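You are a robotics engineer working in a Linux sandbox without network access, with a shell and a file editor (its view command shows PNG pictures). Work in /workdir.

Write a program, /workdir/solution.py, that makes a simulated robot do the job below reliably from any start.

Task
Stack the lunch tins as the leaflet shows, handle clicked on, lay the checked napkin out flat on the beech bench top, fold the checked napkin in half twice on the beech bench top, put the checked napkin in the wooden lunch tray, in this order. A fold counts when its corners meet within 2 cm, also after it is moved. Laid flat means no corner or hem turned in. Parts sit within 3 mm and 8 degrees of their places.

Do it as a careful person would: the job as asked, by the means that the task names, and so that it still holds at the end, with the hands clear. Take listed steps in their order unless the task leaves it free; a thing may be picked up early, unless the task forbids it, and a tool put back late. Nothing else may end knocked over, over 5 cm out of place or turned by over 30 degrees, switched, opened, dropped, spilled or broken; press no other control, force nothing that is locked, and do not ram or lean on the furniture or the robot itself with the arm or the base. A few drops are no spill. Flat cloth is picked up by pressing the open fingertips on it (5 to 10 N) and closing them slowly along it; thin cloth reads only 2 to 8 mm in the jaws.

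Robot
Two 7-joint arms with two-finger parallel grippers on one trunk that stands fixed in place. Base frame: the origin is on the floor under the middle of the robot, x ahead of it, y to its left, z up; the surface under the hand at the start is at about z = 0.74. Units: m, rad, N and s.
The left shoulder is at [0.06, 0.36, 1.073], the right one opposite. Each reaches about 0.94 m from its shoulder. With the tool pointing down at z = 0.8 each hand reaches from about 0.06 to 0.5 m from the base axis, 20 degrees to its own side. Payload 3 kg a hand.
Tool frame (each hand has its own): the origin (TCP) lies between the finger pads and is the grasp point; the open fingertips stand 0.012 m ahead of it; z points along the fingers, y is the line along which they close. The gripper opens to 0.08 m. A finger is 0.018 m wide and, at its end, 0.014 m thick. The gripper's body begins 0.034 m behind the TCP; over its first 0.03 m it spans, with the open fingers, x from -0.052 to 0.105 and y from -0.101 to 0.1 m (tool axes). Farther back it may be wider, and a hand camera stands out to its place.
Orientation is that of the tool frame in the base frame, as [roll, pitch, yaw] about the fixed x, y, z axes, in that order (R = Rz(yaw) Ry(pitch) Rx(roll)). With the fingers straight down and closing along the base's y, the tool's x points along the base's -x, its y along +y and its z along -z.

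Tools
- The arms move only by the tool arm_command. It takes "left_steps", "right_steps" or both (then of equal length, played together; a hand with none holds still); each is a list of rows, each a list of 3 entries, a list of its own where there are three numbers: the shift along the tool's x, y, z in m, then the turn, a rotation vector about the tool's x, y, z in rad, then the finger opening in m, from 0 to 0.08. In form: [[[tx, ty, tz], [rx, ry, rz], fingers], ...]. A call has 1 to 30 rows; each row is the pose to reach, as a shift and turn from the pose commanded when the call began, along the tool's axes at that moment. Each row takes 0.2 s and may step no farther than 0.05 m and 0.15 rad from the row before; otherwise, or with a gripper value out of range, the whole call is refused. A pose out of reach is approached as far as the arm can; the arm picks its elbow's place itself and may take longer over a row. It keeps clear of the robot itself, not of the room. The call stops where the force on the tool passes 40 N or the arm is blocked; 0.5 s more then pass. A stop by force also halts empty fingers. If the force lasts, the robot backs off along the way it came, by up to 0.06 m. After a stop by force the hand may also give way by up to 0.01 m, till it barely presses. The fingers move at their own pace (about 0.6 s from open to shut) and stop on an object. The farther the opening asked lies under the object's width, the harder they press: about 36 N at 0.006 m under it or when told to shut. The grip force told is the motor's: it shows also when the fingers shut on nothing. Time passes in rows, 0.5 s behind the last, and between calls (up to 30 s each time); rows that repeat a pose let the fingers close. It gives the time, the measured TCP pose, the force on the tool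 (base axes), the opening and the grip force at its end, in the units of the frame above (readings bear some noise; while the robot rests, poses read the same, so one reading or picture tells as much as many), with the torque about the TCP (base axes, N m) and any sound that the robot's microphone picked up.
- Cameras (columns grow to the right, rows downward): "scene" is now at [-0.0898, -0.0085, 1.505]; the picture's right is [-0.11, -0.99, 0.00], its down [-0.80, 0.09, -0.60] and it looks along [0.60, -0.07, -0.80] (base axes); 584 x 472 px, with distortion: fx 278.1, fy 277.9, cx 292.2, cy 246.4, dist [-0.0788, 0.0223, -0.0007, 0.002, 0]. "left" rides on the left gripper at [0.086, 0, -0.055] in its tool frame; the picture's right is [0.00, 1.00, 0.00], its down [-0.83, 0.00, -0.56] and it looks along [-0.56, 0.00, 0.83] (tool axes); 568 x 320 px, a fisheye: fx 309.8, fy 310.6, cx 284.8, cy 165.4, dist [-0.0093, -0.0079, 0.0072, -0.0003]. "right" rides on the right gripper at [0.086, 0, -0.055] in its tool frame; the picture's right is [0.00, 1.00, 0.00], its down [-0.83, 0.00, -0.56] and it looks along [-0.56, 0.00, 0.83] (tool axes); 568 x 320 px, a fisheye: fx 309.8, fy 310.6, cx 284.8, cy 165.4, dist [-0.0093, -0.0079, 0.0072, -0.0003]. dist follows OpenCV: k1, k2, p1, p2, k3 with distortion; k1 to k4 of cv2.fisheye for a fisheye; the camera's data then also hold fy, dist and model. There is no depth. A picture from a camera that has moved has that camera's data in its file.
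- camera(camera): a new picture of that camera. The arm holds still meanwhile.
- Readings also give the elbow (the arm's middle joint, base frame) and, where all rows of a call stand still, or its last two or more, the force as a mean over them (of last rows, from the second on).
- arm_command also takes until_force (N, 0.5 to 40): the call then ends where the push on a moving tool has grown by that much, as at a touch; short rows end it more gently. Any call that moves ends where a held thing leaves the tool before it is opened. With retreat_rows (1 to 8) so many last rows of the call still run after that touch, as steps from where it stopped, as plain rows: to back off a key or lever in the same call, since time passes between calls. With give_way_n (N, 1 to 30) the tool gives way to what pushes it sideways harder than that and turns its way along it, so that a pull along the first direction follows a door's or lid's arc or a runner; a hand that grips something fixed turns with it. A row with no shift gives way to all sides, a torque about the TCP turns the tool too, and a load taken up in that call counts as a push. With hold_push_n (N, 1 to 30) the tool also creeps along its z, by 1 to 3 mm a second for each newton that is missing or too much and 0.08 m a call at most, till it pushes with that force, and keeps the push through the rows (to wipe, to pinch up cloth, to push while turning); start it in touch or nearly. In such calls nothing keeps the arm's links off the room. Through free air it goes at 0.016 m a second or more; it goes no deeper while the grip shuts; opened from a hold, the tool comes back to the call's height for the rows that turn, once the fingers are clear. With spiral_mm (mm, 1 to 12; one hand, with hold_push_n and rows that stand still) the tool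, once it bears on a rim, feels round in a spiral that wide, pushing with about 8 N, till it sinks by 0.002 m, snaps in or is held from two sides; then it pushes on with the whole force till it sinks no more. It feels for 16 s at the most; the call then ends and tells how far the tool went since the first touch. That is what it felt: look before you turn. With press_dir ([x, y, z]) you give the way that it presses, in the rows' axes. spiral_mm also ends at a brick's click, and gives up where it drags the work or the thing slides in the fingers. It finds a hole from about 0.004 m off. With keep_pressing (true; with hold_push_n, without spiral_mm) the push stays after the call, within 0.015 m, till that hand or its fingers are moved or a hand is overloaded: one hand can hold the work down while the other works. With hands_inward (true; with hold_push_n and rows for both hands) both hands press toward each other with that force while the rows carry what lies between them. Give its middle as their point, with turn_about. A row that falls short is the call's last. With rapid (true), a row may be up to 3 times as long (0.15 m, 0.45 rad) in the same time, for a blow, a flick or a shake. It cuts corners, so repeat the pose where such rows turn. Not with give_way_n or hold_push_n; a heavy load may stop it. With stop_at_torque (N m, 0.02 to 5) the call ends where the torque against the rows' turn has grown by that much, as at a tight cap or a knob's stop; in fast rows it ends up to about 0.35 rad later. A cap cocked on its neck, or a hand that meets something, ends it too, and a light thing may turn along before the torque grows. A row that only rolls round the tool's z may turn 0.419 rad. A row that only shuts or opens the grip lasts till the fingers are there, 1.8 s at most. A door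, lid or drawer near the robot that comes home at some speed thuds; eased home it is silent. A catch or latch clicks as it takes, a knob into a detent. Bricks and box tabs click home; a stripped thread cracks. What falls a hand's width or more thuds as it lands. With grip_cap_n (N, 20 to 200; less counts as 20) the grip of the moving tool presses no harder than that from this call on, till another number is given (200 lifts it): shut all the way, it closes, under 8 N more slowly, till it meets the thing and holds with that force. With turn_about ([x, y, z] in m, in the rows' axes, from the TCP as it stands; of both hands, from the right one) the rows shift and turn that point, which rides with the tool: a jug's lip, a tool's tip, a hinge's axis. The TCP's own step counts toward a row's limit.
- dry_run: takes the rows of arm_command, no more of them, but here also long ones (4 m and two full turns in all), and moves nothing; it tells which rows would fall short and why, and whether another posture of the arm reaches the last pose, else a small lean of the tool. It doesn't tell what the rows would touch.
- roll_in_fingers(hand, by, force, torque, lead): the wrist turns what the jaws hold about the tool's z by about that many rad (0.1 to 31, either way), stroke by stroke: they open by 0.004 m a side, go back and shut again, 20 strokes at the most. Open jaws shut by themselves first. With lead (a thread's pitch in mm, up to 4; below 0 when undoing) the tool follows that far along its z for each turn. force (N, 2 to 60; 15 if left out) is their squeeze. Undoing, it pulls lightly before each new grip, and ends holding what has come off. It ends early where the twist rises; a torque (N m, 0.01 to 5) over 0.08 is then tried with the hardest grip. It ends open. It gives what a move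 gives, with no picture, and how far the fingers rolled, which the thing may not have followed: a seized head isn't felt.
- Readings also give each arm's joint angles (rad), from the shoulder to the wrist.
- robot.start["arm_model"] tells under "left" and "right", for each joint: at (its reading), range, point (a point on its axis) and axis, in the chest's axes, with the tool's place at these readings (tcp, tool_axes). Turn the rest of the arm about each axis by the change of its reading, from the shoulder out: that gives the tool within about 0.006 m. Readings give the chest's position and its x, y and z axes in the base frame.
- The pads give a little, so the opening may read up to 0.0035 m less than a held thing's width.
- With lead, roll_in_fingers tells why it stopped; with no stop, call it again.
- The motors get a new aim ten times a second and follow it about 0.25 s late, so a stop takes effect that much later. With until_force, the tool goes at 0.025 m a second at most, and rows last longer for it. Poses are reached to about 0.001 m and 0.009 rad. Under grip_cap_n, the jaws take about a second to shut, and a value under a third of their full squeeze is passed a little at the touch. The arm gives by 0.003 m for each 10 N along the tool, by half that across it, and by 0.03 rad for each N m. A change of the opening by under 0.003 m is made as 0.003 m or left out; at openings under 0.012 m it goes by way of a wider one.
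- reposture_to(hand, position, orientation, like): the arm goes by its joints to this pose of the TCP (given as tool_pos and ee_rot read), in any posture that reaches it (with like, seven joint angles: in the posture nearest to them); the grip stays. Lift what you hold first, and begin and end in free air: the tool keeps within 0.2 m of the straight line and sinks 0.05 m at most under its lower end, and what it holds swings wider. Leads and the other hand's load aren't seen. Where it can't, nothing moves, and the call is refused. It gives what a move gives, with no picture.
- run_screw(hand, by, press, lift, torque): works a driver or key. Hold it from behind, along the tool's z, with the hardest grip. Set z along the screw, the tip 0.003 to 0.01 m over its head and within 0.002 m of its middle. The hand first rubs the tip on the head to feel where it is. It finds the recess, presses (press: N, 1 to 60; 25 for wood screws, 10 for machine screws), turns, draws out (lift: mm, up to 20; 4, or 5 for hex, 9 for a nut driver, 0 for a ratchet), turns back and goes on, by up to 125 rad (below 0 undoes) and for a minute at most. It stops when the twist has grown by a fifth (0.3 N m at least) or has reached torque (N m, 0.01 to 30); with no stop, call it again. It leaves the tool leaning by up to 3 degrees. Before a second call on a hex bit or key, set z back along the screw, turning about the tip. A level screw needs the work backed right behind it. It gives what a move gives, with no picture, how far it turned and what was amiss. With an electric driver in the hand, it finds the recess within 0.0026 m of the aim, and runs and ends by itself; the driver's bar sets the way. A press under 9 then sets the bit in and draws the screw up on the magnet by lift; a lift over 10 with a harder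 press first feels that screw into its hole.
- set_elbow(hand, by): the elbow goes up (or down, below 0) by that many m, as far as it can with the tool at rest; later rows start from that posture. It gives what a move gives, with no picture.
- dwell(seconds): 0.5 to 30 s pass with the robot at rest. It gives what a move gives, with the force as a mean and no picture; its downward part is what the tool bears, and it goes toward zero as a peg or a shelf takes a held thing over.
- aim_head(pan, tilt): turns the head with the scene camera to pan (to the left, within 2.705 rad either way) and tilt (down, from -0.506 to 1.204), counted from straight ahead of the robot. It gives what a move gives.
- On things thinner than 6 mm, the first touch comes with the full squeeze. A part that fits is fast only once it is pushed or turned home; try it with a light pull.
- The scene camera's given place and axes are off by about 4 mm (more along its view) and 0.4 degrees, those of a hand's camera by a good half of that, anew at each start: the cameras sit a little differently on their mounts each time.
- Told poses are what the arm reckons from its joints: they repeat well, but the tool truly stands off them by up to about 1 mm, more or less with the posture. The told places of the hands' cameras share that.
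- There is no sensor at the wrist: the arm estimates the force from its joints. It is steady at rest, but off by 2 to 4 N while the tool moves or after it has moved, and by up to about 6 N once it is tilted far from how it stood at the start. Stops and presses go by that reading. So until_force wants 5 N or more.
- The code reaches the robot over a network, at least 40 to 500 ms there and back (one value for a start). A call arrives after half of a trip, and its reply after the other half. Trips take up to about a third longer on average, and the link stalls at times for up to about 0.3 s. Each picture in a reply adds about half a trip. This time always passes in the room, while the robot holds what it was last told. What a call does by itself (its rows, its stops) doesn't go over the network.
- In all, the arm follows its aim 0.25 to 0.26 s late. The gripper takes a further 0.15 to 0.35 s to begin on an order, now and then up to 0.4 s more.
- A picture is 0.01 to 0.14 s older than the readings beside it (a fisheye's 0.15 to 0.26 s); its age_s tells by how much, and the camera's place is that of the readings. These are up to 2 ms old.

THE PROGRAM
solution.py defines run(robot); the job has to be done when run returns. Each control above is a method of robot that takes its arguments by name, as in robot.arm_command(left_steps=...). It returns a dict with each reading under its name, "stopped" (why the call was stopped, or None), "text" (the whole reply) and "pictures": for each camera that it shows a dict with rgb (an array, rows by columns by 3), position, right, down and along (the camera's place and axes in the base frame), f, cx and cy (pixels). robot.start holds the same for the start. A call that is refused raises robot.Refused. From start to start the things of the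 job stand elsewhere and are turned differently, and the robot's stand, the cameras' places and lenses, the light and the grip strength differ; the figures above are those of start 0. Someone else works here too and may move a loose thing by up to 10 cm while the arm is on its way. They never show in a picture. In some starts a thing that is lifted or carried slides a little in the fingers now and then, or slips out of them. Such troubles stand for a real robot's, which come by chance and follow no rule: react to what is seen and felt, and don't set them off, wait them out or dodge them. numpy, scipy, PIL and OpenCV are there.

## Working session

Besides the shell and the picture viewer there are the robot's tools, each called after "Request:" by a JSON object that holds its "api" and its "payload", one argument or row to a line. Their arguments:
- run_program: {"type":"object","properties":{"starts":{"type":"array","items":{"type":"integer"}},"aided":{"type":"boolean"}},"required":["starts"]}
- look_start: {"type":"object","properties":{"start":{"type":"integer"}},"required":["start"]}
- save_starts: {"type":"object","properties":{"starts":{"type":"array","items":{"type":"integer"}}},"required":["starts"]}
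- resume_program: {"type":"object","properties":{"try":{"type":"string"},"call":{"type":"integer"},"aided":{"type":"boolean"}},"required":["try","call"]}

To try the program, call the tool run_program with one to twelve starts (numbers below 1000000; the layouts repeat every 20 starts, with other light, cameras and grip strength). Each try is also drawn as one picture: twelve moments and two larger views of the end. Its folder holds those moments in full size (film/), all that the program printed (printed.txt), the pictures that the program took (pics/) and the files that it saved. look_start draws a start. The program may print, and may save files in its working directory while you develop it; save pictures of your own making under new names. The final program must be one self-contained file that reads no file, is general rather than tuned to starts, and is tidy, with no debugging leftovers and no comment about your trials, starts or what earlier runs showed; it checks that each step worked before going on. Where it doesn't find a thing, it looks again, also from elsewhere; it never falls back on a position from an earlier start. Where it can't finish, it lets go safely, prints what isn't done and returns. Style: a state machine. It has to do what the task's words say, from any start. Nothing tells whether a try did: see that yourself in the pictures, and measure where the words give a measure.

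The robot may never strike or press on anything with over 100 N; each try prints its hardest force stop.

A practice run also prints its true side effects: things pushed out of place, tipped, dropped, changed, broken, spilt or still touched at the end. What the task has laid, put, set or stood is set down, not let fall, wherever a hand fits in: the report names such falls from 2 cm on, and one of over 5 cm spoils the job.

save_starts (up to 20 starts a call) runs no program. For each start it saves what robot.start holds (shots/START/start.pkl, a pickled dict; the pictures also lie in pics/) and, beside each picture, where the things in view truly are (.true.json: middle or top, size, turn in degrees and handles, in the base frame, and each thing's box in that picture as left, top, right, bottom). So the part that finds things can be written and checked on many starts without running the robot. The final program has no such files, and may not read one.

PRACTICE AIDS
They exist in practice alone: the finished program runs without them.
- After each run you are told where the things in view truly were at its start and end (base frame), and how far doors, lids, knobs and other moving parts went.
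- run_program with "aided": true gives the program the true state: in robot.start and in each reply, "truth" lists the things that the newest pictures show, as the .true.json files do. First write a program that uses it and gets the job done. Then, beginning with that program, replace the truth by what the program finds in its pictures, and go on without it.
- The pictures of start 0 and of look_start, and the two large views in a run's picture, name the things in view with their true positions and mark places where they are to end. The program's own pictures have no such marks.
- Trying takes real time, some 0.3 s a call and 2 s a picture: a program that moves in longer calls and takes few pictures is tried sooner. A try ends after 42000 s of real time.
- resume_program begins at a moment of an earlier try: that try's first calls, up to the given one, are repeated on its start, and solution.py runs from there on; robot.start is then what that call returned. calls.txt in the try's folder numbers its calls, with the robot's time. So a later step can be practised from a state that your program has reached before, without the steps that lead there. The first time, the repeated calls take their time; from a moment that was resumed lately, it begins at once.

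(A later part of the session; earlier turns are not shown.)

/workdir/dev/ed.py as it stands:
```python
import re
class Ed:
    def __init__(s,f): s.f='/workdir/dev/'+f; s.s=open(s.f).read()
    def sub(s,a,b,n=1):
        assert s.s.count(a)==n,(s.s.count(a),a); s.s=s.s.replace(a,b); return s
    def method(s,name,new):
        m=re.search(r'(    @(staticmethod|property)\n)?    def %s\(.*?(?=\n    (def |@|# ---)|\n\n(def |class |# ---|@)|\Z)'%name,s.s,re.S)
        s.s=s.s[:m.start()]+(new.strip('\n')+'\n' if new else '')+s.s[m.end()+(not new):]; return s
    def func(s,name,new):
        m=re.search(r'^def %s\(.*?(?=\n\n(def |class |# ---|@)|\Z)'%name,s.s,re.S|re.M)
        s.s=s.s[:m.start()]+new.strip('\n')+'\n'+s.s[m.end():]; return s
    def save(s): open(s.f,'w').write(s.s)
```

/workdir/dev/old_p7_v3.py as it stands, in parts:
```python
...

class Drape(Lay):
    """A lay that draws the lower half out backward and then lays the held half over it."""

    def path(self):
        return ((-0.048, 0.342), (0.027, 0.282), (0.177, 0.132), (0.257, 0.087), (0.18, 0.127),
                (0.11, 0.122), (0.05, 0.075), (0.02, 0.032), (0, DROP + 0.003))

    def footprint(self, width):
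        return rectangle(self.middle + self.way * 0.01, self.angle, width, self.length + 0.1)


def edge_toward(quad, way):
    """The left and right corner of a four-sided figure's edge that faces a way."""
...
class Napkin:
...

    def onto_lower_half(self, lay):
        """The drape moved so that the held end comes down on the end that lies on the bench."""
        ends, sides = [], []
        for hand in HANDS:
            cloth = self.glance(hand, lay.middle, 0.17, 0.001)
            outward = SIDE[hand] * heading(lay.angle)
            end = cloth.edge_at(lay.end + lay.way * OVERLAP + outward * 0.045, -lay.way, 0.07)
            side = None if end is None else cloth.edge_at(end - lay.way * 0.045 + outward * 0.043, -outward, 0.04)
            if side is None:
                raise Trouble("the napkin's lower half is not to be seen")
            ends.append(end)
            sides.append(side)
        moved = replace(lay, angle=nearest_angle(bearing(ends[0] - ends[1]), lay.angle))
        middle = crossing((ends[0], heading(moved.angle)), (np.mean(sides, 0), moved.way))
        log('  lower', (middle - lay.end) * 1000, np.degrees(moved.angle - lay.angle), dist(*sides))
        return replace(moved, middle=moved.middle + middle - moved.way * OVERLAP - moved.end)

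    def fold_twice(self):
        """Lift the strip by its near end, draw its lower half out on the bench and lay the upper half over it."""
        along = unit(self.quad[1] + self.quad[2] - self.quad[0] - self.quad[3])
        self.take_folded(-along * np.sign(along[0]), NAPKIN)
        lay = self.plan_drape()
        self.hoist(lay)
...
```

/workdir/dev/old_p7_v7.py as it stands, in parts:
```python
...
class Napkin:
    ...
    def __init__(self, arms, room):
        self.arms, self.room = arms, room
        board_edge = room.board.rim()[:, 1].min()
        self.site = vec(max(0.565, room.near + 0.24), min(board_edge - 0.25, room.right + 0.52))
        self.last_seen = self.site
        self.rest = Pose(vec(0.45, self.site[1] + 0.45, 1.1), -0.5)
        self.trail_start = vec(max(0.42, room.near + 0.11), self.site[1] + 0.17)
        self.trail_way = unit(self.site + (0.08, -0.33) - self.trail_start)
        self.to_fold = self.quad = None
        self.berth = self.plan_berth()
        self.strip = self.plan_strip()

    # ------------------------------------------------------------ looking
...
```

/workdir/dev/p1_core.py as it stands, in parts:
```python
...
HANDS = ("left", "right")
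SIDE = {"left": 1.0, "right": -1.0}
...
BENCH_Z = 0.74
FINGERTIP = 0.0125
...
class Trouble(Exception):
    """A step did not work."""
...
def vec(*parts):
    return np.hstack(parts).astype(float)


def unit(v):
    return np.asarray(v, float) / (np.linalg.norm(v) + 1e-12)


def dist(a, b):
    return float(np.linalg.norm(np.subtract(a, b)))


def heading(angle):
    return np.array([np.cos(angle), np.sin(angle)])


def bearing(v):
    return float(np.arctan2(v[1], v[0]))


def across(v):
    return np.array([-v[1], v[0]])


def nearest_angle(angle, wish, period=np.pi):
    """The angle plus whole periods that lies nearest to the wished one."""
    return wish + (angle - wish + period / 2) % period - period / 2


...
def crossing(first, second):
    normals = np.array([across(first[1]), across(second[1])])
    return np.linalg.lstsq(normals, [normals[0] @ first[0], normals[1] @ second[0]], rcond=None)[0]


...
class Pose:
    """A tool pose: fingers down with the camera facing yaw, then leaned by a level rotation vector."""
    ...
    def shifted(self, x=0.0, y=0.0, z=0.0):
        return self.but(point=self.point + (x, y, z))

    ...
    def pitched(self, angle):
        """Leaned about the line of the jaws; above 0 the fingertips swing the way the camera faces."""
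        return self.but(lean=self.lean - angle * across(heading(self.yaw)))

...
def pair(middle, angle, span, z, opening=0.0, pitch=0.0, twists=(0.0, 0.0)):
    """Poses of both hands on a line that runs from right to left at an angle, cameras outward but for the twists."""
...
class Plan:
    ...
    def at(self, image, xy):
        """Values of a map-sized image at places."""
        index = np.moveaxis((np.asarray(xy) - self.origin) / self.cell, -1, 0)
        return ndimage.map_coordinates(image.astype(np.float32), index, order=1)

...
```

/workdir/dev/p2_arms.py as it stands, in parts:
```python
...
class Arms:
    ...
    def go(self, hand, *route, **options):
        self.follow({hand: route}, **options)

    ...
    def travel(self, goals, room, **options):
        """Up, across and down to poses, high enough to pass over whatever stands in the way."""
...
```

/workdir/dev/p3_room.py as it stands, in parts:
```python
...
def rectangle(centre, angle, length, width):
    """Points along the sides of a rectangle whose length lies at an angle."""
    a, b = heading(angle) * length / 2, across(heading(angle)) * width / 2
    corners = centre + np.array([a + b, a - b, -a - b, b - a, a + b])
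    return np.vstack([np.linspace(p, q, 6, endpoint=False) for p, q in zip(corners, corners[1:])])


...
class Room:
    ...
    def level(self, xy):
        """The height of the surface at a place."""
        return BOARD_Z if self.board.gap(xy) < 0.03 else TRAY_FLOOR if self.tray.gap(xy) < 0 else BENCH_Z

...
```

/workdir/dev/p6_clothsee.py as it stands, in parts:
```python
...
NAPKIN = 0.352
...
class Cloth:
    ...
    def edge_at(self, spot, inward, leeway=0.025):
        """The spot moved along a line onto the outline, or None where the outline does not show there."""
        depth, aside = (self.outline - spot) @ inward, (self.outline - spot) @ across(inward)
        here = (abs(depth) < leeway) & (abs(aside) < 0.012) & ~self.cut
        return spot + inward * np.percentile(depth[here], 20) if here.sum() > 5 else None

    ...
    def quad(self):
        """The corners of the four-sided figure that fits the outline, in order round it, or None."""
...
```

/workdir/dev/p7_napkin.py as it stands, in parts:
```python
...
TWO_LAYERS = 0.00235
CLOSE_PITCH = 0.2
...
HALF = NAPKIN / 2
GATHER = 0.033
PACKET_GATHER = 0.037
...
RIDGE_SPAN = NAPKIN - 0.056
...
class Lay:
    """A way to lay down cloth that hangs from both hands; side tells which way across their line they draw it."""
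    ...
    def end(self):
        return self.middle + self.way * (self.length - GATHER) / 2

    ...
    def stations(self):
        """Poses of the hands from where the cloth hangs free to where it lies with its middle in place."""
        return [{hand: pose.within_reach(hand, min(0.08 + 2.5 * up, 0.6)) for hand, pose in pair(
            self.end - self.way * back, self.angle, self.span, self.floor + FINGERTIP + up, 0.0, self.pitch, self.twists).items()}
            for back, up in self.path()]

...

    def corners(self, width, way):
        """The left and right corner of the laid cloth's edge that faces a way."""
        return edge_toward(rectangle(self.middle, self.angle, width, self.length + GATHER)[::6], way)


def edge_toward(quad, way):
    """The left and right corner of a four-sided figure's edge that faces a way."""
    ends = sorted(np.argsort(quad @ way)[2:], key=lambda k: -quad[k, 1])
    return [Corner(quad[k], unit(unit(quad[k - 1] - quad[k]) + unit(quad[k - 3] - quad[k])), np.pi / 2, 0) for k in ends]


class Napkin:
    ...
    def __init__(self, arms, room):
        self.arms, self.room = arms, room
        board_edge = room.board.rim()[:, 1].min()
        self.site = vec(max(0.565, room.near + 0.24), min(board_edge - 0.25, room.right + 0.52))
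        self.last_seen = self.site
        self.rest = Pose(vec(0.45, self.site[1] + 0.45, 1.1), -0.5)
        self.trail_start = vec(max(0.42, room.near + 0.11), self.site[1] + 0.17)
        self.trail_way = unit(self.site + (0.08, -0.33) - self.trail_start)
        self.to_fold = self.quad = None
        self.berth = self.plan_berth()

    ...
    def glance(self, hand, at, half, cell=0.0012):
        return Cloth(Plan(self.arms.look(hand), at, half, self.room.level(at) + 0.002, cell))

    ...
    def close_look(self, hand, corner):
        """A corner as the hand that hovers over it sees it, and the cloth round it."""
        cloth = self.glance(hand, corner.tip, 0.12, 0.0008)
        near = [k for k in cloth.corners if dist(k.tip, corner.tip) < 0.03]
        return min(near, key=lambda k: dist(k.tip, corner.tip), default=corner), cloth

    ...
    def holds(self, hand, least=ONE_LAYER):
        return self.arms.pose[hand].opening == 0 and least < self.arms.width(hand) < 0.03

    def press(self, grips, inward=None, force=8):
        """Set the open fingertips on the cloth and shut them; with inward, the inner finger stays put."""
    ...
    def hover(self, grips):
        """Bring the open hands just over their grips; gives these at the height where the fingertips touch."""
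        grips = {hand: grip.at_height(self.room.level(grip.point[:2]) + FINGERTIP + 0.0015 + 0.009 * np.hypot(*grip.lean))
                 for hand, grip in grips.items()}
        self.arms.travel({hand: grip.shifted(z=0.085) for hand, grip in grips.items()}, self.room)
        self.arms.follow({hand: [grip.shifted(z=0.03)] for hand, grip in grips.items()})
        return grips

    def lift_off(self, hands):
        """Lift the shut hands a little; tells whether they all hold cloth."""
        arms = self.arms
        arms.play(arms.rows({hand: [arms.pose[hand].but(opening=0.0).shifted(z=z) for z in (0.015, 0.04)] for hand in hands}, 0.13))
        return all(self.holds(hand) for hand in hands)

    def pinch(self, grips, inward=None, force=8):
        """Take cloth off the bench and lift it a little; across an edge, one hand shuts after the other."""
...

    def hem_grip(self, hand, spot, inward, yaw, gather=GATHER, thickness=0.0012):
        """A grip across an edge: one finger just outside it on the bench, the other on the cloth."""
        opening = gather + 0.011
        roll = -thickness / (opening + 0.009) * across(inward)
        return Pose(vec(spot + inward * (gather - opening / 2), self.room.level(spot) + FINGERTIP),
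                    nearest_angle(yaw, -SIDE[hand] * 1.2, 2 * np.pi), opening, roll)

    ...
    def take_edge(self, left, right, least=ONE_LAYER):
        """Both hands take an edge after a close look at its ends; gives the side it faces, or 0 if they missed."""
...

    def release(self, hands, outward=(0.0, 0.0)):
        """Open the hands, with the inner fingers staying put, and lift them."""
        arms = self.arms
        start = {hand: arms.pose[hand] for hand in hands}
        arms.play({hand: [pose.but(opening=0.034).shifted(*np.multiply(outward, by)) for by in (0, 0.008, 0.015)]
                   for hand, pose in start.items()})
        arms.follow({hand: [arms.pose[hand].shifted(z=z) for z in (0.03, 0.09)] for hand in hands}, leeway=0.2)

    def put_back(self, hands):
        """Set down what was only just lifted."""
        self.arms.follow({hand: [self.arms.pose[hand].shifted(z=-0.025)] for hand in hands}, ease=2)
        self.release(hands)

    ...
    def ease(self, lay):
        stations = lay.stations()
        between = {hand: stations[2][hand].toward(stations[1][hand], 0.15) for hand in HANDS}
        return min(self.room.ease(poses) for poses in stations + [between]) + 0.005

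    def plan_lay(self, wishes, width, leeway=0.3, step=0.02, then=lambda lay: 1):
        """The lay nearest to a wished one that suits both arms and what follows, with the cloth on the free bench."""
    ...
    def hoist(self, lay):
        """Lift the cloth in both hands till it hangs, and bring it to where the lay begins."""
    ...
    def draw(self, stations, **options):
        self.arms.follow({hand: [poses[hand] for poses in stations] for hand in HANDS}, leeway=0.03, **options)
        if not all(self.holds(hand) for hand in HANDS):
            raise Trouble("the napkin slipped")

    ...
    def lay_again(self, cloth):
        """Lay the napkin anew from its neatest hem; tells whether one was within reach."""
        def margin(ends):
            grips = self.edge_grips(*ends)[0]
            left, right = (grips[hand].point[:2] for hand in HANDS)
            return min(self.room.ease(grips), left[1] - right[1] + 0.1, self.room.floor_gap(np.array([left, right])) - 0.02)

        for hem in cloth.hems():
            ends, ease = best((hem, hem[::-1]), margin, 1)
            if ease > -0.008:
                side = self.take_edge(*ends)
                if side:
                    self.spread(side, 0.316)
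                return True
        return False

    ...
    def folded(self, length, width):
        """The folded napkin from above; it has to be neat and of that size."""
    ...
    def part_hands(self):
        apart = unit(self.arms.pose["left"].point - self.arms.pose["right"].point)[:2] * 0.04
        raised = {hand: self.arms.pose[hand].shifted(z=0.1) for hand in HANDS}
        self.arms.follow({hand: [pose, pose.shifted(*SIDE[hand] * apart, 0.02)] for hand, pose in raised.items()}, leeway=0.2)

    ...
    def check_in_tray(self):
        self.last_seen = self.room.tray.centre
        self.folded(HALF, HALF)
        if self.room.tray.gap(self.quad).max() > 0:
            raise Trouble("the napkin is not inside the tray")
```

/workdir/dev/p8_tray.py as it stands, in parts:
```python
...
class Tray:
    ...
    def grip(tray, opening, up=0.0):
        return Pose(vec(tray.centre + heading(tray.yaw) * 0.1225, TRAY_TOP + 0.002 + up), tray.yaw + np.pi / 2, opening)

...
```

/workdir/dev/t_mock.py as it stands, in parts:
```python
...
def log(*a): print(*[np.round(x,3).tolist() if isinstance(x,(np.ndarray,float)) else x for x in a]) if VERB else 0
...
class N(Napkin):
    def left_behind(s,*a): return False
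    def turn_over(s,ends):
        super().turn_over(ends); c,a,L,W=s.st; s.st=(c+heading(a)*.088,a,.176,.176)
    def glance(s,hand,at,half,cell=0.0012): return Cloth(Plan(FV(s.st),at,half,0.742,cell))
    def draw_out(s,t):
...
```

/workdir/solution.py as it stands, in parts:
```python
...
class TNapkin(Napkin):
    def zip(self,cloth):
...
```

```bash
cd /workdir/dev; cp old_p7_v7.py p7_napkin.py; sed -n '/def plan_strip/,$p' p7_napkin.py; sed -n 1,18p p7_napkin.py; cat x_29.py | head -60; cat x_34.py
```

```text
    def plan_strip(self):
        """Where to lay the once folded napkin, so that both hands reach its ends and, beside the tray, its middle."""
        def later(lay):
            way = heading(lay.angle)
            hands = [pair(lay.middle + way * along, lay.angle + np.pi / 2, CLOSE_SPAN, BENCH_Z + FINGERTIP, 0.044, CLOSE_PITCH)
                     for along in (0.011 - HALF, 0.011, HALF - 0.01)]
            beside = self.berth.gap(rectangle(lay.middle + way * HALF / 2, lay.angle, HALF + 0.04, HALF)).min()
            return min(beside, *map(self.room.ease, hands))

        wishes = [Lay(self.site + (-0.03, 0.06), np.radians(30), side, RIDGE_SPAN, 0.155, extra=0.07) for side in (1, -1)]
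        return self.plan_lay(wishes, NAPKIN, 0.18, 0.015, later)

    def fold_once(self, cloth):
        """Pinch a ridge along the middle, lift it so that the halves hang together, and lay them down."""
        def ridge(quad):
            depths = np.array([0.03, NAPKIN - 0.03]) / NAPKIN
            a, b = (cloth.halfway(*(quad[:2] + (quad[:1:-1] - quad[:2]) * depth)) for depth in depths)
            a, b = (crossing((a, unit(b - a)), fit_line(hem)) for hem in (quad[:2], quad[2:]))
            return pair((a + b) / 2, nearest_angle(bearing(b - a), np.pi / 2), dist(a, b) - 0.05, BENCH_Z + FINGERTIP, RIDGE_OPENING)

        ridges = sorted((ridge(np.roll(cloth.quad(), k, 0)) for k in (0, 1)), key=lambda grips: -np.sin(grips["right"].yaw))
        if not self.pinch(self.on_border(cloth, best(ridges, self.room.ease, 0)[0]), force=10):
            self.put_back(HANDS)
            raise Trouble("the napkin's middle was not caught")
        self.lay(self.strip)
        self.to_fold = self.strip.way
        self.folded(NAPKIN, HALF)

    def folded(self, length, width):
        """Look at the folded napkin from above; it has to be neat and of that size."""
        cloth = self.look(distance=0.22 + 0.75 * length)
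        quad = cloth.quad()
        if quad is not None:
            if dist(quad[0], quad[1]) < dist(quad[1], quad[2]):
                quad = np.roll(quad, 1, 0)
            excess = np.linalg.norm(quad - np.roll(quad, -1, 0), axis=1) - (length, width, length, width)
            log('folded', np.int32(excess * 1000), cloth.area / (length * width))
            if abs(excess).max() < 0.022 and abs(cloth.area / (length * width) - 1) < 0.09:
                self.quad = quad
                return
        raise Trouble("the fold is not neat")

    def span(self):
        return dist(*(self.arms.pose[hand].point for hand in HANDS))

    def from_hems(self, corners):
        """An end of the once folded napkin, measured from its hems so that a hand's grip lies well inside both."""
        hems, fold = sorted(corners, key=lambda k: k.tip @ self.to_fold)
        moved = replace(fold, tip=hems.tip + unit(fold.tip - hems.tip) * (CLOSE_SPAN + 0.04))
        return [k if k is hems else moved for k in corners]

    def left_behind(self, hand, grip, inward):
        """Whether cloth still lies where a hand has just gathered it up."""
        edge = grip.point[:2] + inward * (grip.opening / 2 - GATHER)
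        cloth = self.glance(hand, edge, 0.1, 0.0008)
        depth, aside = np.mgrid[0.004:0.013:0.002, -0.006:0.013:0.003].reshape(2, -1)
        share = cloth.plan.at(cloth.mask, edge + np.outer(depth, inward) + np.outer(aside, heading(grip.yaw))).mean()
        log('  behind', hand, share)
        return share > 0.4

    def take_end(self, ends):
        """Both hands take an end of the once folded napkin; the one at its hems goes first and upright, to catch both layers."""
        arms = self.arms
        corners, cloths = self.view_edge(*ends)
        grips, inward, _ = self.edge_grips(*self.from_hems(corners), cloths)
        first, second = sorted(HANDS, key=lambda hand: grips[hand].point[:2] @ self.to_fold)
        self.press(self.hover({first: grips[first].pitched(-CLOSE_PITCH)}), inward)
        raised = arms.pose[first].shifted(z=0.012)
        arms.go(first, raised, raised.pitched(CLOSE_PITCH))
        if not self.holds(first) or self.left_behind(first, grips[first], inward):
            self.release([first], -inward)
            return False
        self.press(self.hover({second: grips[second]}), inward)
        if self.lift_off(HANDS):
            return True
        self.put_back(HANDS)
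        return False

    def turn_over(self, ends):
        """Carry the held end in an arch onto the other one, and stroke forward what stands up from the fingers."""
        arms = self.arms
        grips, inward, _ = self.edge_grips(*self.from_hems(ends))
        start, landing = dict(arms.pose), {}
        for hand, grip in grips.items():
            pose = Pose(grip.point + vec(inward * grip.opening / 2, 0), start[hand].yaw).pitched(CLOSE_PITCH)
            pose = pose.but(opening=0.05).within_reach(hand, 0.3)
            landing[hand] = pose.shifted(z=BENCH_Z + 0.007 - pose.lowest).but(opening=0.0)
        arch = [{hand: start[hand].toward(landing[hand], share).at_height(BENCH_Z + FINGERTIP + up) for hand in HANDS}
                for share, up in ARCH]
        self.draw(arch[:2])
        self.draw(arch[2:] + [landing], speed=0.15, ease=4)
        self.spy()
        arms.play({hand: [pose.but(opening=0.05)] * 3 for hand, pose in landing.items()})
        self.spy()
        stroke = (0.015, 0.001), (0.03, 0.003), (0.045, 0.006), (0.06, 0.012)
        arms.play({hand: [pose.but(opening=0.05).shifted(*-inward * on, up) for on, up in stroke] for hand, pose in landing.items()})
        log(arms.reading['text'][:300])
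        self.spy()
        self.part_hands()

    def spy(self):
        pass

    def fold_twice(self):
        """Lay the near end of the once folded napkin on the far one."""
        for _ in range(3):
            way = unit(self.quad[0] + self.quad[3] - self.quad[1] - self.quad[2])
            way *= np.sign(way[0])
            if self.take_end(edge_toward(self.quad, -way)):
                self.turn_over(edge_toward(self.quad, way))
                self.to_fold, self.last_seen = -way, self.quad.mean(0) + way * HALF / 2
                return self.folded(HALF, HALF)
            self.part_hands()
            self.folded(NAPKIN, HALF)
        raise Trouble("the napkin's lower layer was not caught")

    def part_hands(self):
        apart = unit(self.arms.pose["left"].point - self.arms.pose["right"].point)[:2] * 0.04
        raised = {hand: self.arms.pose[hand].shifted(z=0.1) for hand in HANDS}
        self.arms.follow({hand: [pose, pose.shifted(*SIDE[hand] * apart, 0.02)] for hand, pose in raised.items()}, leeway=0.2)

    # ------------------------------------------------------------ into the tray

    @staticmethod
    def tray_lay(tray):
        """A lay that draws the napkin's lower end in over the rim."""
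        return Lay(tray.centre, tray.yaw + np.pi / 2, 1, CLOSE_SPAN, 0.14, CLOSE_PITCH, 0.09, floor=TRAY_FLOOR + 0.002)

    def plan_berth(self):
        """The place farthest to the right where both hands reach into the tray."""
        def margin(tray):
            gap = self.room.floor_gap(tray.rim(), tray=False) + 0.012
            return gap - 0.02 if gap < 0 else min(gap, self.ease(self.tray_lay(tray)))

        places = product(np.arange(-0.41, -0.2, 0.015), np.arange(0.405, 0.57, 0.015), (0.0, 0.2))
        berth, ease = best((Square(vec(x, y), yaw, TRAY_HALF) for y, x, yaw in places), margin, 0.01)
        log('  berth', berth.centre, berth.yaw, ease)
        return berth

    def put_in_tray(self):
        self.last_seen = self.quad.mean(0)
        for _ in range(3):
            self.folded(HALF, HALF)
            if self.take_edge(*edge_toward(self.quad, self.to_fold), TWO_LAYERS, PACKET_GATHER):
                self.lay(self.tray_lay(self.room.tray))
                self.part_hands()
                return self.check_in_tray()
            self.part_hands()
        raise Trouble("the folded napkin was not caught")

    def check_in_tray(self):
        self.last_seen = self.room.tray.centre
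        self.folded(HALF, HALF)
        if self.room.tray.gap(self.quad).max() > 0:
            raise Trouble("the napkin is not inside the tray")


# ---------------------------------------------------------------- handling the napkin

ONE_LAYER = 0.0012
TWO_LAYERS = 0.00235
CLOSE_PITCH = 0.2
CLOSE_SPAN = 0.132
HALF = NAPKIN / 2
GATHER = 0.033
PACKET_GATHER = 0.037
STACK_ROLL = 0.0017
RIDGE_OPENING = 0.045
RIDGE_SPAN = NAPKIN - 0.056
ARCH = (0.12, 0.06), (0.35, 0.08), (0.53, 0.05), (0.7, 0.02)


@dataclass(frozen=True)
class TNapkin(Napkin):
    spy=0
    def press(s,grips,inward=None,force=8):
        super().press(grips,inward,force)
        if s.spy and 'left' in grips: s.pinched()
    def pinched(s): s.arms.look('scene')
    def hoist(s,lay):
        super().hoist(lay)
        if s.spy:
            s.arms.look('scene')
            if lay.length<0.15: s.hung()
    def hung(s):
        if s.spy==1: s.arms.look('left'); s.arms.look('right'); s.spy=2
class NapJob(Job):
    def stack_tins(s):
        s.tins.survey(); s.robot.cloth=1; s.done=1; s.napkin=TNapkin(s.arms,s.room); return 'park_tray'
    def flatten(s):
        s.napkin.spy=0; r=super().flatten(); s.napkin.spy=1; return r
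    def fold_twice(s):
        super().fold_twice()
        for f in (0,0,1) if K&1 else (0,1,0):
            log('REHANG',f); s.napkin.even_out(f)
        return 'fetch_tray'
    def fill_tray(s):
        s.napkin.put_in_tray(K//2%2); raise Quit()
STARTS=[0,1,2,3,5,6,8,10,11,12,16,17]
def run(robot):
    global K,STAGGER,HEM_MARGIN,RIDGE2,RIDGE2_FORCE
    K=STARTS.index(START%20); LIMIT[0]=400
    STAGGER,HEM_MARGIN,RIDGE2,RIDGE2_FORCE=[(0,.025,.06,8),(0.005,.006,.05,8),(0,.016,.05,5)][K%3]
    log('variant',STAGGER,HEM_MARGIN,RIDGE2,RIDGE2_FORCE)
    try: NapJob(Spy(robot)).run()
    except Quit: pass
class TNapkin(Napkin):
    def hoist(s,lay):
        super().hoist(lay)
        if lay.length<0.2: s.hung()
    def hung(s): s.arms.look('scene')
Napkin0=Napkin; Napkin=TNapkin
class TJob(Job):
    def park_tray(s):
        s.robot.cloth=1; return super().park_tray()
def run(robot):
    LIMIT[0]=540
    try: TJob(Spy(robot)).run()
    except Quit: pass
```

```bash
cd /workdir/dev; python3 - <<'E'
from ed import Ed
e=Ed('p7_napkin.py')
e.sub('''CLOSE_SPAN = 0.132
''','''WIDE_PITCH = 0.33
CLOSE_SPAN = 0.14
''').sub('''PACKET_GATHER = 0.037
STACK_ROLL = 0.0017
''','''TUCKS = {1: (GATHER, 0.0012), 2: (GATHER, 0.0017), 4: (0.037, 0.0025)}
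''').sub('''ARCH = (0.12, 0.06), (0.35, 0.08), (0.53, 0.05), (0.7, 0.02)
''','''RISE = 0.0
DROP = 0.008
''')
e.sub('''def edge_toward(quad, way):''','''class Drape(Lay):
    """A lay that draws the lower half out backward and then lays the held half over it."""

    def path(self):
        return ((-0.104, 0.346), (-0.024, 0.286), (0.21, 0.15), (0.17, 0.15),
                (0.148 - RISE / 2, 0.148 + RISE / 2), (0.03, 0.03 + RISE), (0, self.drop))

    def footprint(self, width):
        return rectangle(self.middle + self.way * 0.01, self.angle, width, self.length + GATHER + 0.06)


def edge_toward(quad, way):''')
e.sub("self.to_fold = self.quad = None\n","self.quad = self.hems_hand = self.to_fold = None\n")
e.sub("        self.strip = self.plan_strip()\n","        self.strip, self.drape = self.plan_strip(), self.plan_drape()\n")
e.method('hem_grip','''
    def hem_grip(self, hand, spot, inward, yaw, layers=1):
        """A grip across an edge: one finger just outside it on the bench, the other on the cloth."""
        gather, thickness = TUCKS[layers]
        opening = gather + 0.011
        roll = -thickness / (opening + 0.009) * across(inward)
        return Pose(vec(spot + inward * (gather - opening / 2), self.room.level(spot) + FINGERTIP),
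                    nearest_angle(yaw, -SIDE[hand] * 1.2, 2 * np.pi), opening, roll)
''')
e.method('edge_grips','''
    def edge_grips(self, left, right, layers=1, cloths=None):
        """Grips of both hands across the edge between two corners, the way they close, and the side the edge faces."""
        edge = unit(right.tip - left.tip)
        side = np.sign(across(edge) @ (left.inward + right.inward))
        inward = across(edge) * side
        middle, span = (left.tip + right.tip) / 2, dist(right.tip, left.tip) - 0.032
        if layers > 1:
            hems = left.tip if self.hems_hand == "left" else right.tip
            middle, span = hems + unit(middle - hems) * (0.02 + CLOSE_SPAN / 2), CLOSE_SPAN
        grips = {}
        for hand, pose in pair(middle, bearing(-edge), span, 0).items():
            spot = cloths[hand].edge_at(pose.point[:2], inward) if cloths else None
            grips[hand] = self.hem_grip(hand, pose.point[:2] if spot is None else spot, inward, pose.yaw, layers)
        return grips, inward, side
''')
e.method('view_edge','''
    def view_edge(self, left, right, layers=1):
        """The same as edge_grips, after a close look by both hands."""
        grips = self.edge_grips(left, right, layers)[0]
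        if layers > 1:
            grips = {hand: grip.shifted(*-0.03 * heading(grip.yaw)).pitched(0.1) for hand, grip in grips.items()}
        self.arms.travel({hand: grip.shifted(z=0.12) for hand, grip in grips.items()}, self.room)
        corners, cloths = zip(self.close_look("left", left), self.close_look("right", right))
        return self.edge_grips(*corners, layers, dict(zip(HANDS, cloths)))
''')
e.method('take_edge','''
    def take_hem(self, left, right):
        """Both hands take a hem; gives the side it faces, or 0 if they missed."""
        grips, inward, side = self.view_edge(left, right)
        if self.pinch(grips, inward):
            return side
        self.put_back(HANDS)
        return 0
''')
e.sub("side = self.take_edge(*ends)","side = self.take_hem(*ends)")
e.method('plan_strip','''
    def stack_ease(self, lay, width, way, room):
        """How well the hands can take the laid napkin by its edge that faces a way, one upright and one leaned away."""
        ends = edge_toward(rectangle(lay.middle, lay.angle, width, HALF)[::6], way)
        poses = pair((ends[0].tip + ends[1].tip) / 2, bearing(ends[0].tip - ends[1].tip), CLOSE_SPAN, BENCH_Z + FINGERTIP, 0.044)
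        return min(room.ease({**poses, hand: poses[hand].pitched(WIDE_PITCH)}) for hand in HANDS)

    def plan_strip(self):
        """Where to lay the once folded napkin, so that both hands reach its far end."""
        wishes = [Lay(self.site + (-0.04, 0.04), np.radians(30), side, RIDGE_SPAN, 0.155, extra=0.07) for side in (1, -1)]
        return self.plan_lay(wishes, NAPKIN, 0.18, 0.015, lambda lay: self.stack_ease(lay, NAPKIN, heading(lay.angle), self.room))

    def plan_drape(self):
        """Where to fold the second time, so that the napkin can be taken by that fold with the tray alongside."""
        later = replace(self.room, tray=self.berth)

        def beside_tray(lay):
            gap = self.berth.gap(rectangle(lay.middle, lay.angle, HALF, HALF)).min() - 0.01
            return min(gap, self.stack_ease(lay, HALF, -lay.way, later))

        wish = Drape(self.site + (-0.02, 0.08), np.pi / 2, -1, CLOSE_SPAN, HALF - GATHER, CLOSE_PITCH, drop=DROP)
        return self.plan_lay([wish], HALF, 0.4, 0.02, beside_tray)
''')
e.sub('''        self.to_fold = self.strip.way
''','''        self.hems_hand = "right" if self.strip.way[1] > 0 else "left"
''')
e.method('from_hems','')
e.method('left_behind','''
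    def left_behind(self, hand, grip, inward):
        """Whether cloth still lies where a hand has just gathered it up."""
        edge = grip.point[:2] + inward * (0.011 - grip.opening / 2)
        cloth = self.glance(hand, edge, 0.1, 0.0008)
        depth, aside = np.mgrid[0.004:0.013:0.002, -0.006:0.013:0.003].reshape(2, -1)
        share = cloth.plan.at(cloth.mask, edge + np.outer(depth, inward) + np.outer(aside, heading(grip.yaw))).mean()
        log('  behind', hand, share)
        return share > 0.4
''')
e.method('take_end','''
    def take_stack(self, way, layers):
        """Both hands take the folded napkin by an edge. Only upright fingers catch all layers, so they take turns."""
        arms = self.arms
        grips, inward, _ = self.view_edge(*edge_toward(self.quad, way), layers)
        holding = []
        for hand in sorted(HANDS, key=lambda h: h != self.hems_hand):
            self.press(self.hover({hand: grips[hand]}), inward)
            holding.append(hand)
            raised = arms.pose[hand].shifted(z=0.012)
            arms.go(hand, raised, raised.pitched(WIDE_PITCH if hand == self.hems_hand else CLOSE_PITCH))
            missed = self.left_behind(hand, grips[hand], inward)
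            if not self.holds(hand) or missed and hand == self.hems_hand:
                self.release(holding, -inward)
                self.part_hands()
                return False
        if not self.lift_off(HANDS):
            raise Trouble("the napkin slipped")
        return True
''')
e.method('turn_over','''
    def onto_lower_half(self, lay):
        """The drape moved so that the held end comes down on the end that lies on the bench."""
        cloths = [self.glance(hand, lay.middle + lay.way * 0.03, 0.17, 0.001) for hand in HANDS]

        def edge(spot, inward, leeway):
            seen = [cloth.edge_at(spot, inward, leeway) for cloth in cloths]
            seen = [point for point in seen if point is not None]
            log('   edge', [np.int32((point - spot) @ -inward * 1000) for point in seen])
            if not seen:
                raise Trouble("the napkin's lower half is not to be seen")
            return np.mean(seen, 0)

        outward = heading(lay.angle), -heading(lay.angle)
        ends = [edge(lay.end + lay.way * GATHER + way * 0.05, -lay.way, 0.07) for way in outward]
        sides = [edge(end - lay.way * 0.04 + way * 0.038, -way, 0.04) for end, way in zip(ends, outward)]
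        moved = replace(lay, angle=nearest_angle(bearing(ends[0] - ends[1]), lay.angle))
        hems = sides[HANDS.index(self.hems_hand)] - SIDE[self.hems_hand] * heading(moved.angle) * (0.02 + CLOSE_SPAN / 2)
        middle = crossing((ends[0], heading(moved.angle)), (hems, moved.way))
        log('  lower', np.int32((middle - lay.way * GATHER - lay.end) * 1000), round(np.degrees(moved.angle - lay.angle)), round(dist(*sides) * 1000))
        return replace(moved, middle=moved.middle + middle - moved.way * GATHER - moved.end)
''')
e.method('spy','''
    def spy(self):
        pass
''')
e.method('fold_twice','''
    def fold_twice(self):
        """Lift the napkin by its far end, draw its lower half out on the bench and lay the held half over it."""
        for _ in range(3):
            way = unit(self.quad[0] + self.quad[3] - self.quad[1] - self.quad[2])
            if self.take_stack(way * np.sign(way[0]), 2):
                return self.fold_over()
            self.folded(NAPKIN, HALF)
        raise Trouble("the napkin's lower layer was not caught")

    def fold_over(self):
        self.hoist(self.drape)
        self.draw(self.drape.stations()[1:4])
        lay = self.onto_lower_half(self.drape)
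        self.draw(lay.stations()[4:], speed=0.15, ease=3)
        self.spy()
        self.release(HANDS, lay.way)
        self.to_fold, self.last_seen = -lay.way, lay.middle
        self.part_hands()
        self.folded(HALF, HALF)
''')
e.sub("if self.take_edge(*edge_toward(self.quad, self.to_fold), TWO_LAYERS, PACKET_GATHER):","if self.take_stack(self.to_fold, 4):")
e.sub('''                return self.check_in_tray()
            self.part_hands()
''','''                return self.check_in_tray()
''')
e.sub('''
    def corners(self, width, way):
        """The left and right corner of the laid cloth's edge that faces a way."""
        return edge_toward(rectangle(self.middle, self.angle, width, self.length + GATHER)[::6], way)
''','')
e.save()
e=Ed('t_mock.py')
e.sub('''    def turn_over(s,ends):
        super().turn_over(ends); c,a,L,W=s.st; s.st=(c+heading(a)*.088,a,.176,.176)
''','''    def onto_lower_half(s,lay):
        s.st=(lay.middle+(.01,.005),lay.angle+.03,.176,.176); return super().onto_lower_half(lay)
''').save()
E
sed -i 's/def release(self, hands, outward=(0.0, 0.0)):/&/' p7_napkin.py; cat tl.py | head -20; time python3 t_mock.py 0,2,6,10,12,18 v 2>&1 | grep -v "span\|flat?\|border\|edge" | cut -c1-120
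```

```text
import sys,pickle,glob,os
src=''.join(open('/workdir/dev/'+f).read() for f in sorted(os.listdir('/workdir/dev')) if f.startswith('p') and f[1].isdigit())
def log(*a): print(np.round(a[-1],2),end=' ')
exec(compile(src,'parts','exec'))
def load(f):
    r=pickle.load(open(f,'rb')); cam,pic=next(iter(r['pictures'].items())); v=View(pic)
    if cam!='scene' and 'readings' in r:
        q=r['readings']; v.hide_fingers(np.array(q[cam+'_tool_pos']),Rotation.from_euler('xyz',q[cam+'_ee_rot']).as_matrix(),q[cam+'_gripper_width'])
    return v,r
def truth(r,key):
    return next((t for t in r.get('truth',[]) if key in t['name']),None)
def canvas(P,sc=1):
    im=P.rgb[::-1,::-1,::-1].astype(np.uint8).copy(); im[~P.seen[::-1,::-1]]//=3
    im=cv2.resize(im,None,fx=sc,fy=sc); n=P.rgb.shape[0]
    return im,lambda xy:np.int32(np.round((n-1-(np.asarray(xy)[...,:2]-P.origin)[...,::-1]/P.cell+0.5)*sc-0.5))
def sheet(ims,cols,out='/workdir/dev/a.png'):
    H=max(i.shape[0] for i in ims); W=max(i.shape[1] for i in ims)
    ims=[cv2.copyMakeBorder(i,0,H-i.shape[0],0,W-i.shape[1],0) for i in ims]
    while len(ims)%cols: ims.append(ims[0]*0)
    cv2.imwrite(out,np.vstack([np.hstack(ims[i:i+cols]) for i in range(0,len(ims),cols)]))
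  berth [0.42, -0.41] 0.0 0.015
  plan [0.52, -0.103] 19.687 -1 0.008
  plan [0.511, -0.128] 77.135 -1 0.021
  plan [0.545, -0.148] 109.939 1 0.022
  plan [0.545, -0.168] 92.75 -1.0 0.02
folded [-4, -3, -3, -3] 0.98

folded [-2, -3, -4, -4] 0.967
folded [-2, -3, -4, -4] 0.967
folded [-1, -3, -2, -4] 0.974
0 ok 69 191 cpu 5
  berth [0.51, -0.395] 0.2 0.011
  plan [0.565, -0.11] 30.0 -1 -0.012
  plan [0.566, -0.12] 85.73 -1 0.014
  plan [0.58, -0.12] 112.918 1 0.005
  plan [0.58, -0.12] 112.918 1.0 0.005
folded [-3, -2, -2, -2] 0.985

folded [-4, -3, -3, -4] 0.966
folded [-4, -3, -3, -4] 0.966
folded [-4, -4, -2, -3] 0.967
2 ok 69 191 cpu 7
  berth [0.495, -0.41] 0.2 0.011
  plan [0.58, 0.026] 19.687 -1 -0.004
  plan [0.571, -0.064] 82.865 -1 0.022
  plan [0.565, -0.084] 90.0 1 0.023
  plan [0.565, -0.064] 90.0 -1.0 0.033
folded [-4, -3, -3, -3] 0.98

folded [-2, -3, -4, -4] 0.967
folded [-2, -3, -4, -4] 0.967
folded [-4, -4, -2, -3] 0.967
6 ok 69 193 cpu 3
  berth [0.405, -0.38] 0.2 0.01
  plan [0.505, -0.06] 24.843 -1 0.008
  plan [0.511, -0.12] 85.73 -1 0.019
  plan [0.605, -0.12] 91.146 1 0.02
  plan [0.605, -0.12] 91.146 1.0 0.02
folded [-4, -3, -2, -3] 0.98

folded [-4, -3, -3, -4] 0.967
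folded [-2, -3, -4, -4] 0.966
folded [-4, -4, -2, -3] 0.967
10 ok 69 189 cpu 6
  berth [0.48, -0.38] 0.0 0.011
  plan [0.572, -0.062] 30.0 -1 0.004
  plan [0.578, -0.152] 85.73 -1 0.023
  plan [0.572, -0.132] 92.979 1 0.024
  plan [0.572, -0.132] 92.979 1.0 0.025
folded [-3, -2, -2, -2] 0.985

folded [-4, -3, -3, -4] 0.966
folded [-4, -3, -3, -4] 0.966
folded [-1, -3, -3, -4] 0.974
12 ok 69 190 cpu 3
  berth [0.42, -0.41] 0.0 0.015
  plan [0.535, -0.151] 35.157 1 0.009
  plan [0.491, -0.236] 74.27 -1 0.021
  plan [0.545, -0.196] 116.127 1 0.021
  plan [0.545, -0.196] 116.127 1.0 0.021
folded [-3, -3, -2, -2] 0.983

folded [-3, -2, -2, -4] 0.969
folded [-4, -3, -3, -3] 0.968
folded [-1, -3, -2, -4] 0.974
18 ok 70 195 cpu 9Traceback (most recent call last):
  File "<stdin>", line 181, in <module>
  File "/workdir/dev/ed.py", line 5, in sub
    assert s.s.count(a)==n,(s.s.count(a),a); s.s=s.s.replace(a,b); return s
           ^^^^^^^^^^^^^^^
AssertionError: (0, '\n    def corners(self, width, way):\n        """The left and right corner of the laid cloth\'s edge that faces a way."""\n        return edge_toward(rectangle(self.middle, self.angle, width, self.length + GATHER)[::6], way)\n')

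real	0m34.039s
user	0m33.918s
sys	0m0.224s
```

```bash
ls -t /tmp/bash_jobs.$UID | head -3; d=$(ls -td /tmp/bash_jobs.$UID/* | sed -n 2p); ls -la $d; grep -n "def corners" /workdir/dev/p7_napkin.py
```

```text
61de6f26e3ad
total 164
drwxr-xr-x   8 agent agent   4096 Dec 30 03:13 .
drwxr-xr-x  22 root  root    4096 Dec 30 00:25 ..
drwxr-xr-x   2 agent agent   4096 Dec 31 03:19 __pycache__
drwxr-xr-x   2 agent agent   4096 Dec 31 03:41 dev
drwxr-xr-x   2 agent agent   4096 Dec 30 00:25 pics
drwxr-xr-x 176 agent agent   4096 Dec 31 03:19 runs
drwxr-xr-x  22 agent agent   4096 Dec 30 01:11 shots
-rw-r--r--   1 agent agent 106902 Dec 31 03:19 solution.py
drwxr-xr-x   3 agent agent   4096 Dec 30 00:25 start0
```

```bash
cd /workdir/dev; python3 - <<'E'
s=open('ed.py').read()
s=s.replace("        assert s.s.count(a)==n,(s.s.count(a),a); s.s=s.s.replace(a,b); return s","        if s.s.count(a)!=n: print('!!! SUB FAILED',s.s.count(a),a[:80]); return s\n        s.s=s.s.replace(a,b); return s")
s=s.replace("        s.s=s.s[:m.start()]+(new.strip","        if not m: print('!!! NO METHOD',name); return s\n        s.s=s.s[:m.start()]+(new.strip")
open('ed.py','w').write(s)
E
python3 - <<'E'
from ed import Ed
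e=Ed('p7_napkin.py')
e.sub('''CLOSE_SPAN = 0.132
''','''WIDE_PITCH = 0.33
CLOSE_SPAN = 0.14
''').sub('''PACKET_GATHER = 0.037
STACK_ROLL = 0.0017
''','''TUCKS = {1: (GATHER, 0.0012), 2: (GATHER, 0.0017), 4: (0.037, 0.0025)}
''').sub('''ARCH = (0.12, 0.06), (0.35, 0.08), (0.53, 0.05), (0.7, 0.02)
''','''RISE = 0.0
DROP = 0.008
''')
e.sub('''def edge_toward(quad, way):''','''class Drape(Lay):
    """A lay that draws the lower half out backward and then lays the held half over it."""

    def path(self):
        return ((-0.104, 0.346), (-0.024, 0.286), (0.21, 0.15), (0.17, 0.15),
                (0.148 - RISE / 2, 0.148 + RISE / 2), (0.03, 0.03 + RISE), (0, self.drop))

    def footprint(self, width):
        return rectangle(self.middle + self.way * 0.01, self.angle, width, self.length + GATHER + 0.06)


def edge_toward(quad, way):''')
e.sub("self.to_fold = self.quad = None\n","self.quad = self.hems_hand = self.to_fold = None\n")
e.sub("        self.strip = self.plan_strip()\n","        self.strip, self.drape = self.plan_strip(), self.plan_drape()\n")
e.method('hem_grip','''
    def hem_grip(self, hand, spot, inward, yaw, layers=1):
        """A grip across an edge: one finger just outside it on the bench, the other on the cloth."""
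        gather, thickness = TUCKS[layers]
        opening = gather + 0.011
        roll = -thickness / (opening + 0.009) * across(inward)
        return Pose(vec(spot + inward * (gather - opening / 2), self.room.level(spot) + FINGERTIP),
                    nearest_angle(yaw, -SIDE[hand] * 1.2, 2 * np.pi), opening, roll)
''')
e.method('edge_grips','''
    def edge_grips(self, left, right, layers=1, cloths=None):
        """Grips of both hands across the edge between two corners, the way they close, and the side the edge faces."""
        edge = unit(right.tip - left.tip)
        side = np.sign(across(edge) @ (left.inward + right.inward))
        inward = across(edge) * side
        middle, span = (left.tip + right.tip) / 2, dist(right.tip, left.tip) - 0.032
        if layers > 1:
            hems = left.tip if self.hems_hand == "left" else right.tip
            middle, span = hems + unit(middle - hems) * (0.02 + CLOSE_SPAN / 2), CLOSE_SPAN
        grips = {}
        for hand, pose in pair(middle, bearing(-edge), span, 0).items():
            spot = cloths[hand].edge_at(pose.point[:2], inward) if cloths else None
            grips[hand] = self.hem_grip(hand, pose.point[:2] if spot is None else spot, inward, pose.yaw, layers)
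        return grips, inward, side
''')
e.method('view_edge','''
    def view_edge(self, left, right, layers=1):
        """The same as edge_grips, after a close look by both hands."""
        grips = self.edge_grips(left, right, layers)[0]
        if layers > 1:
            grips = {hand: grip.shifted(*-0.03 * heading(grip.yaw)).pitched(0.1) for hand, grip in grips.items()}
        self.arms.travel({hand: grip.shifted(z=0.12) for hand, grip in grips.items()}, self.room)
        corners, cloths = zip(self.close_look("left", left), self.close_look("right", right))
        return self.edge_grips(*corners, layers, dict(zip(HANDS, cloths)))
''')
e.method('take_edge','''
    def take_hem(self, left, right):
        """Both hands take a hem; gives the side it faces, or 0 if they missed."""
        grips, inward, side = self.view_edge(left, right)
        if self.pinch(grips, inward):
            return side
        self.put_back(HANDS)
        return 0
''')
e.sub("side = self.take_edge(*ends)","side = self.take_hem(*ends)")
e.method('plan_strip','''
    @staticmethod
    def stack_ease(lay, width, way, room):
        """How well the hands can take the laid napkin by its edge that faces a way, one upright and one leaned away."""
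        left, right = (end.tip for end in edge_toward(rectangle(lay.middle, lay.angle, width, HALF)[::6], way))
        poses = pair((left + right) / 2, bearing(left - right), CLOSE_SPAN, BENCH_Z + FINGERTIP, 0.044)
        return min(room.ease({**poses, hand: poses[hand].pitched(WIDE_PITCH)}) for hand in HANDS)

    def plan_strip(self):
        """Where to lay the once folded napkin, so that both hands reach its far end."""
        wishes = [Lay(self.site + (-0.04, 0.04), np.radians(30), side, RIDGE_SPAN, 0.155, extra=0.07) for side in (1, -1)]
        return self.plan_lay(wishes, NAPKIN, 0.18, 0.015, lambda lay: self.stack_ease(lay, NAPKIN, heading(lay.angle), self.room))

    def plan_drape(self):
        """Where to fold the second time, so that the napkin can be taken by that fold with the tray alongside."""
        later = replace(self.room, tray=self.berth)

        def beside_tray(lay):
            gap = self.berth.gap(rectangle(lay.middle, lay.angle, HALF, HALF)).min() - 0.01
            return min(gap, self.stack_ease(lay, HALF, -lay.way, later))

        wish = Drape(self.site + (-0.02, 0.08), np.pi / 2, -1, CLOSE_SPAN, HALF - GATHER, CLOSE_PITCH, drop=DROP)
        return self.plan_lay([wish], HALF, 0.4, 0.02, beside_tray)
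''')
e.sub('''        self.to_fold = self.strip.way
''','''        self.hems_hand = "right" if self.strip.way[1] > 0 else "left"
''')
e.method('from_hems','')
e.method('left_behind','''
    def left_behind(self, hand, grip, inward):
        """Whether cloth still lies where a hand has just gathered it up."""
        edge = grip.point[:2] + inward * (0.011 - grip.opening / 2)
        cloth = self.glance(hand, edge, 0.1, 0.0008)
        depth, aside = np.mgrid[0.004:0.013:0.002, -0.006:0.013:0.003].reshape(2, -1)
        share = cloth.plan.at(cloth.mask, edge + np.outer(depth, inward) + np.outer(aside, heading(grip.yaw))).mean()
        log('  behind', hand, share)
        return share > 0.4
''')
e.method('take_end','''
    def take_stack(self, way, layers):
        """Both hands take the folded napkin by an edge. Only upright fingers catch all layers, so they take turns."""
        arms = self.arms
        grips, inward, _ = self.view_edge(*edge_toward(self.quad, way), layers)
        holding = []
        for hand in sorted(HANDS, key=lambda h: h != self.hems_hand):
            self.press(self.hover({hand: grips[hand]}), inward)
            holding.append(hand)
            raised = arms.pose[hand].shifted(z=0.012)
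            arms.go(hand, raised, raised.pitched(WIDE_PITCH if hand == self.hems_hand else CLOSE_PITCH))
            missed = self.left_behind(hand, grips[hand], inward)
            if not self.holds(hand) or missed and hand == self.hems_hand:
                self.release(holding, -inward)
                self.part_hands()
                return False
        if not self.lift_off(HANDS):
            raise Trouble("the napkin slipped")
        return True
''')
e.method('turn_over','''
    def onto_lower_half(self, lay):
        """The drape moved so that the held end comes down on the end that lies on the bench."""
        cloths = [self.glance(hand, lay.middle + lay.way * 0.03, 0.17, 0.001) for hand in HANDS]

        def edge(spot, inward, leeway):
            seen = [cloth.edge_at(spot, inward, leeway) for cloth in cloths]
            log('   edge', [None if point is None else int((point - spot) @ -inward * 1000) for point in seen])
            seen = [point for point in seen if point is not None]
            if not seen:
                raise Trouble("the napkin's lower half is not to be seen")
            return np.mean(seen, 0)

        outward = heading(lay.angle), -heading(lay.angle)
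        ends = [edge(lay.end + lay.way * GATHER + way * 0.05, -lay.way, 0.07) for way in outward]
        sides = [edge(end - lay.way * 0.04 + way * 0.038, -way, 0.04) for end, way in zip(ends, outward)]
        moved = replace(lay, angle=nearest_angle(bearing(ends[0] - ends[1]), lay.angle))
        hems = sides[HANDS.index(self.hems_hand)] - SIDE[self.hems_hand] * heading(moved.angle) * (0.02 + CLOSE_SPAN / 2)
        middle = crossing((ends[0], heading(moved.angle)), (hems, moved.way))
        log('  lower', np.int32((middle - lay.way * GATHER - lay.end) * 1000), round(np.degrees(moved.angle - lay.angle)), round(dist(*sides) * 1000))
        return replace(moved, middle=moved.middle + middle - moved.way * GATHER - moved.end)
''')
e.method('fold_twice','''
    def fold_twice(self):
        """Lift the napkin by its far end, draw its lower half out on the bench and lay the held half over it."""
        for _ in range(3):
            way = unit(self.quad[0] + self.quad[3] - self.quad[1] - self.quad[2])
            if self.take_stack(way * np.sign(way[0]), 2):
                return self.fold_over()
            self.folded(NAPKIN, HALF)
        raise Trouble("the napkin's lower layer was not caught")

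    def fold_over(self):
        self.hoist(self.drape)
        self.draw(self.drape.stations()[1:4])
        lay = self.onto_lower_half(self.drape)
        self.draw(lay.stations()[4:], speed=0.15, ease=3)
        self.spy()
        self.release(HANDS, lay.way)
        self.to_fold, self.last_seen = -lay.way, lay.middle
        self.part_hands()
        self.folded(HALF, HALF)
''')
e.sub("if self.take_edge(*edge_toward(self.quad, self.to_fold), TWO_LAYERS, PACKET_GATHER):","if self.take_stack(self.to_fold, 4):")
e.sub('''                return self.check_in_tray()
            self.part_hands()
''','''                return self.check_in_tray()
''')
e.sub("Lay.end","Lay.end",0)
e.save()
e=Ed('t_mock.py')
e.sub('''    def turn_over(s,ends):
        super().turn_over(ends); c,a,L,W=s.st; s.st=(c+heading(a)*.088,a,.176,.176)
''','''    def onto_lower_half(s,lay):
        s.st=(lay.middle+(.01,.005),lay.angle+.03,.176,.176); return super().onto_lower_half(lay)
''').save()
E
time python3 t_mock.py 0,2,6,10,12,18 v 2>&1 | grep -v "span\|flat?\|border\|edge\|folded" | cut -c1-120
```

```text
  berth [0.405, -0.41] 0.2 0.011
  plan [0.51, -0.078] 24.843 -1 0.02
  plan [0.565, -0.068] 112.918 -1 0.021
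  plan [0.511, -0.128] 77.135 -1 0.021
  plan [0.545, -0.148] 109.939 1 0.022
  plan [0.545, -0.168] 92.75 -1.0 0.02
  lower [9, 5] 2 176
0 ok 69 199 cpu 4
  berth [0.51, -0.41] 0.2 0.01
  plan [0.555, -0.115] 24.843 -1 -0.014
  plan [0.5, -0.1] 78.541 -1 0.014
  plan [0.566, -0.12] 85.73 -1 0.014
  plan [0.58, -0.12] 112.918 1 0.005
  plan [0.58, -0.12] 112.918 1.0 0.005
  lower [9, 5] 2 175
2 ok 69 198 cpu 9
  berth [0.435, -0.41] 0.0 0.011
  plan [0.57, 0.021] 19.687 -1 -0.004
  plan [0.545, 0.016] 101.459 -1 0.025
  plan [0.571, -0.064] 82.865 -1 0.022
  plan [0.565, -0.084] 90.0 1 0.023
  plan [0.565, -0.064] 90.0 -1.0 0.033
  lower [9, 5] 2 175
6 ok 69 201 cpu 3
  berth [0.435, -0.38] 0.0 0.016
  plan [0.465, -0.035] 24.843 -1 0.016
  plan [0.565, -0.04] 78.541 -1 0.021
  plan [0.511, -0.12] 85.73 -1 0.019
  plan [0.605, -0.12] 91.146 1 0.02
  plan [0.605, -0.12] 91.146 1.0 0.02
  lower [9, 5] 2 175
10 ok 69 197 cpu 5
  berth [0.465, -0.38] 0.0 0.011
  plan [0.562, -0.082] 24.843 -1 0.001
  plan [0.492, -0.032] 78.541 -1 0.019
  plan [0.578, -0.152] 85.73 -1 0.023
  plan [0.572, -0.132] 92.979 1 0.024
  plan [0.572, -0.132] 92.979 1.0 0.025
  lower [9, 5] 2 175
12 ok 69 199 cpu 4
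  berth [0.405, -0.41] 0.2 0.012
  plan [0.51, -0.156] 30.0 1 0.016
  plan [0.465, -0.156] 101.459 -1 0.01
  plan [0.491, -0.236] 74.27 -1 0.021
  plan [0.545, -0.196] 116.127 1 0.021
  plan [0.545, -0.196] 116.127 1.0 0.021
  lower [8, 9] 2 175
18 ok 70 202 cpu 10
real	0m35.168s
user	0m35.157s
sys	0m0.228s
```

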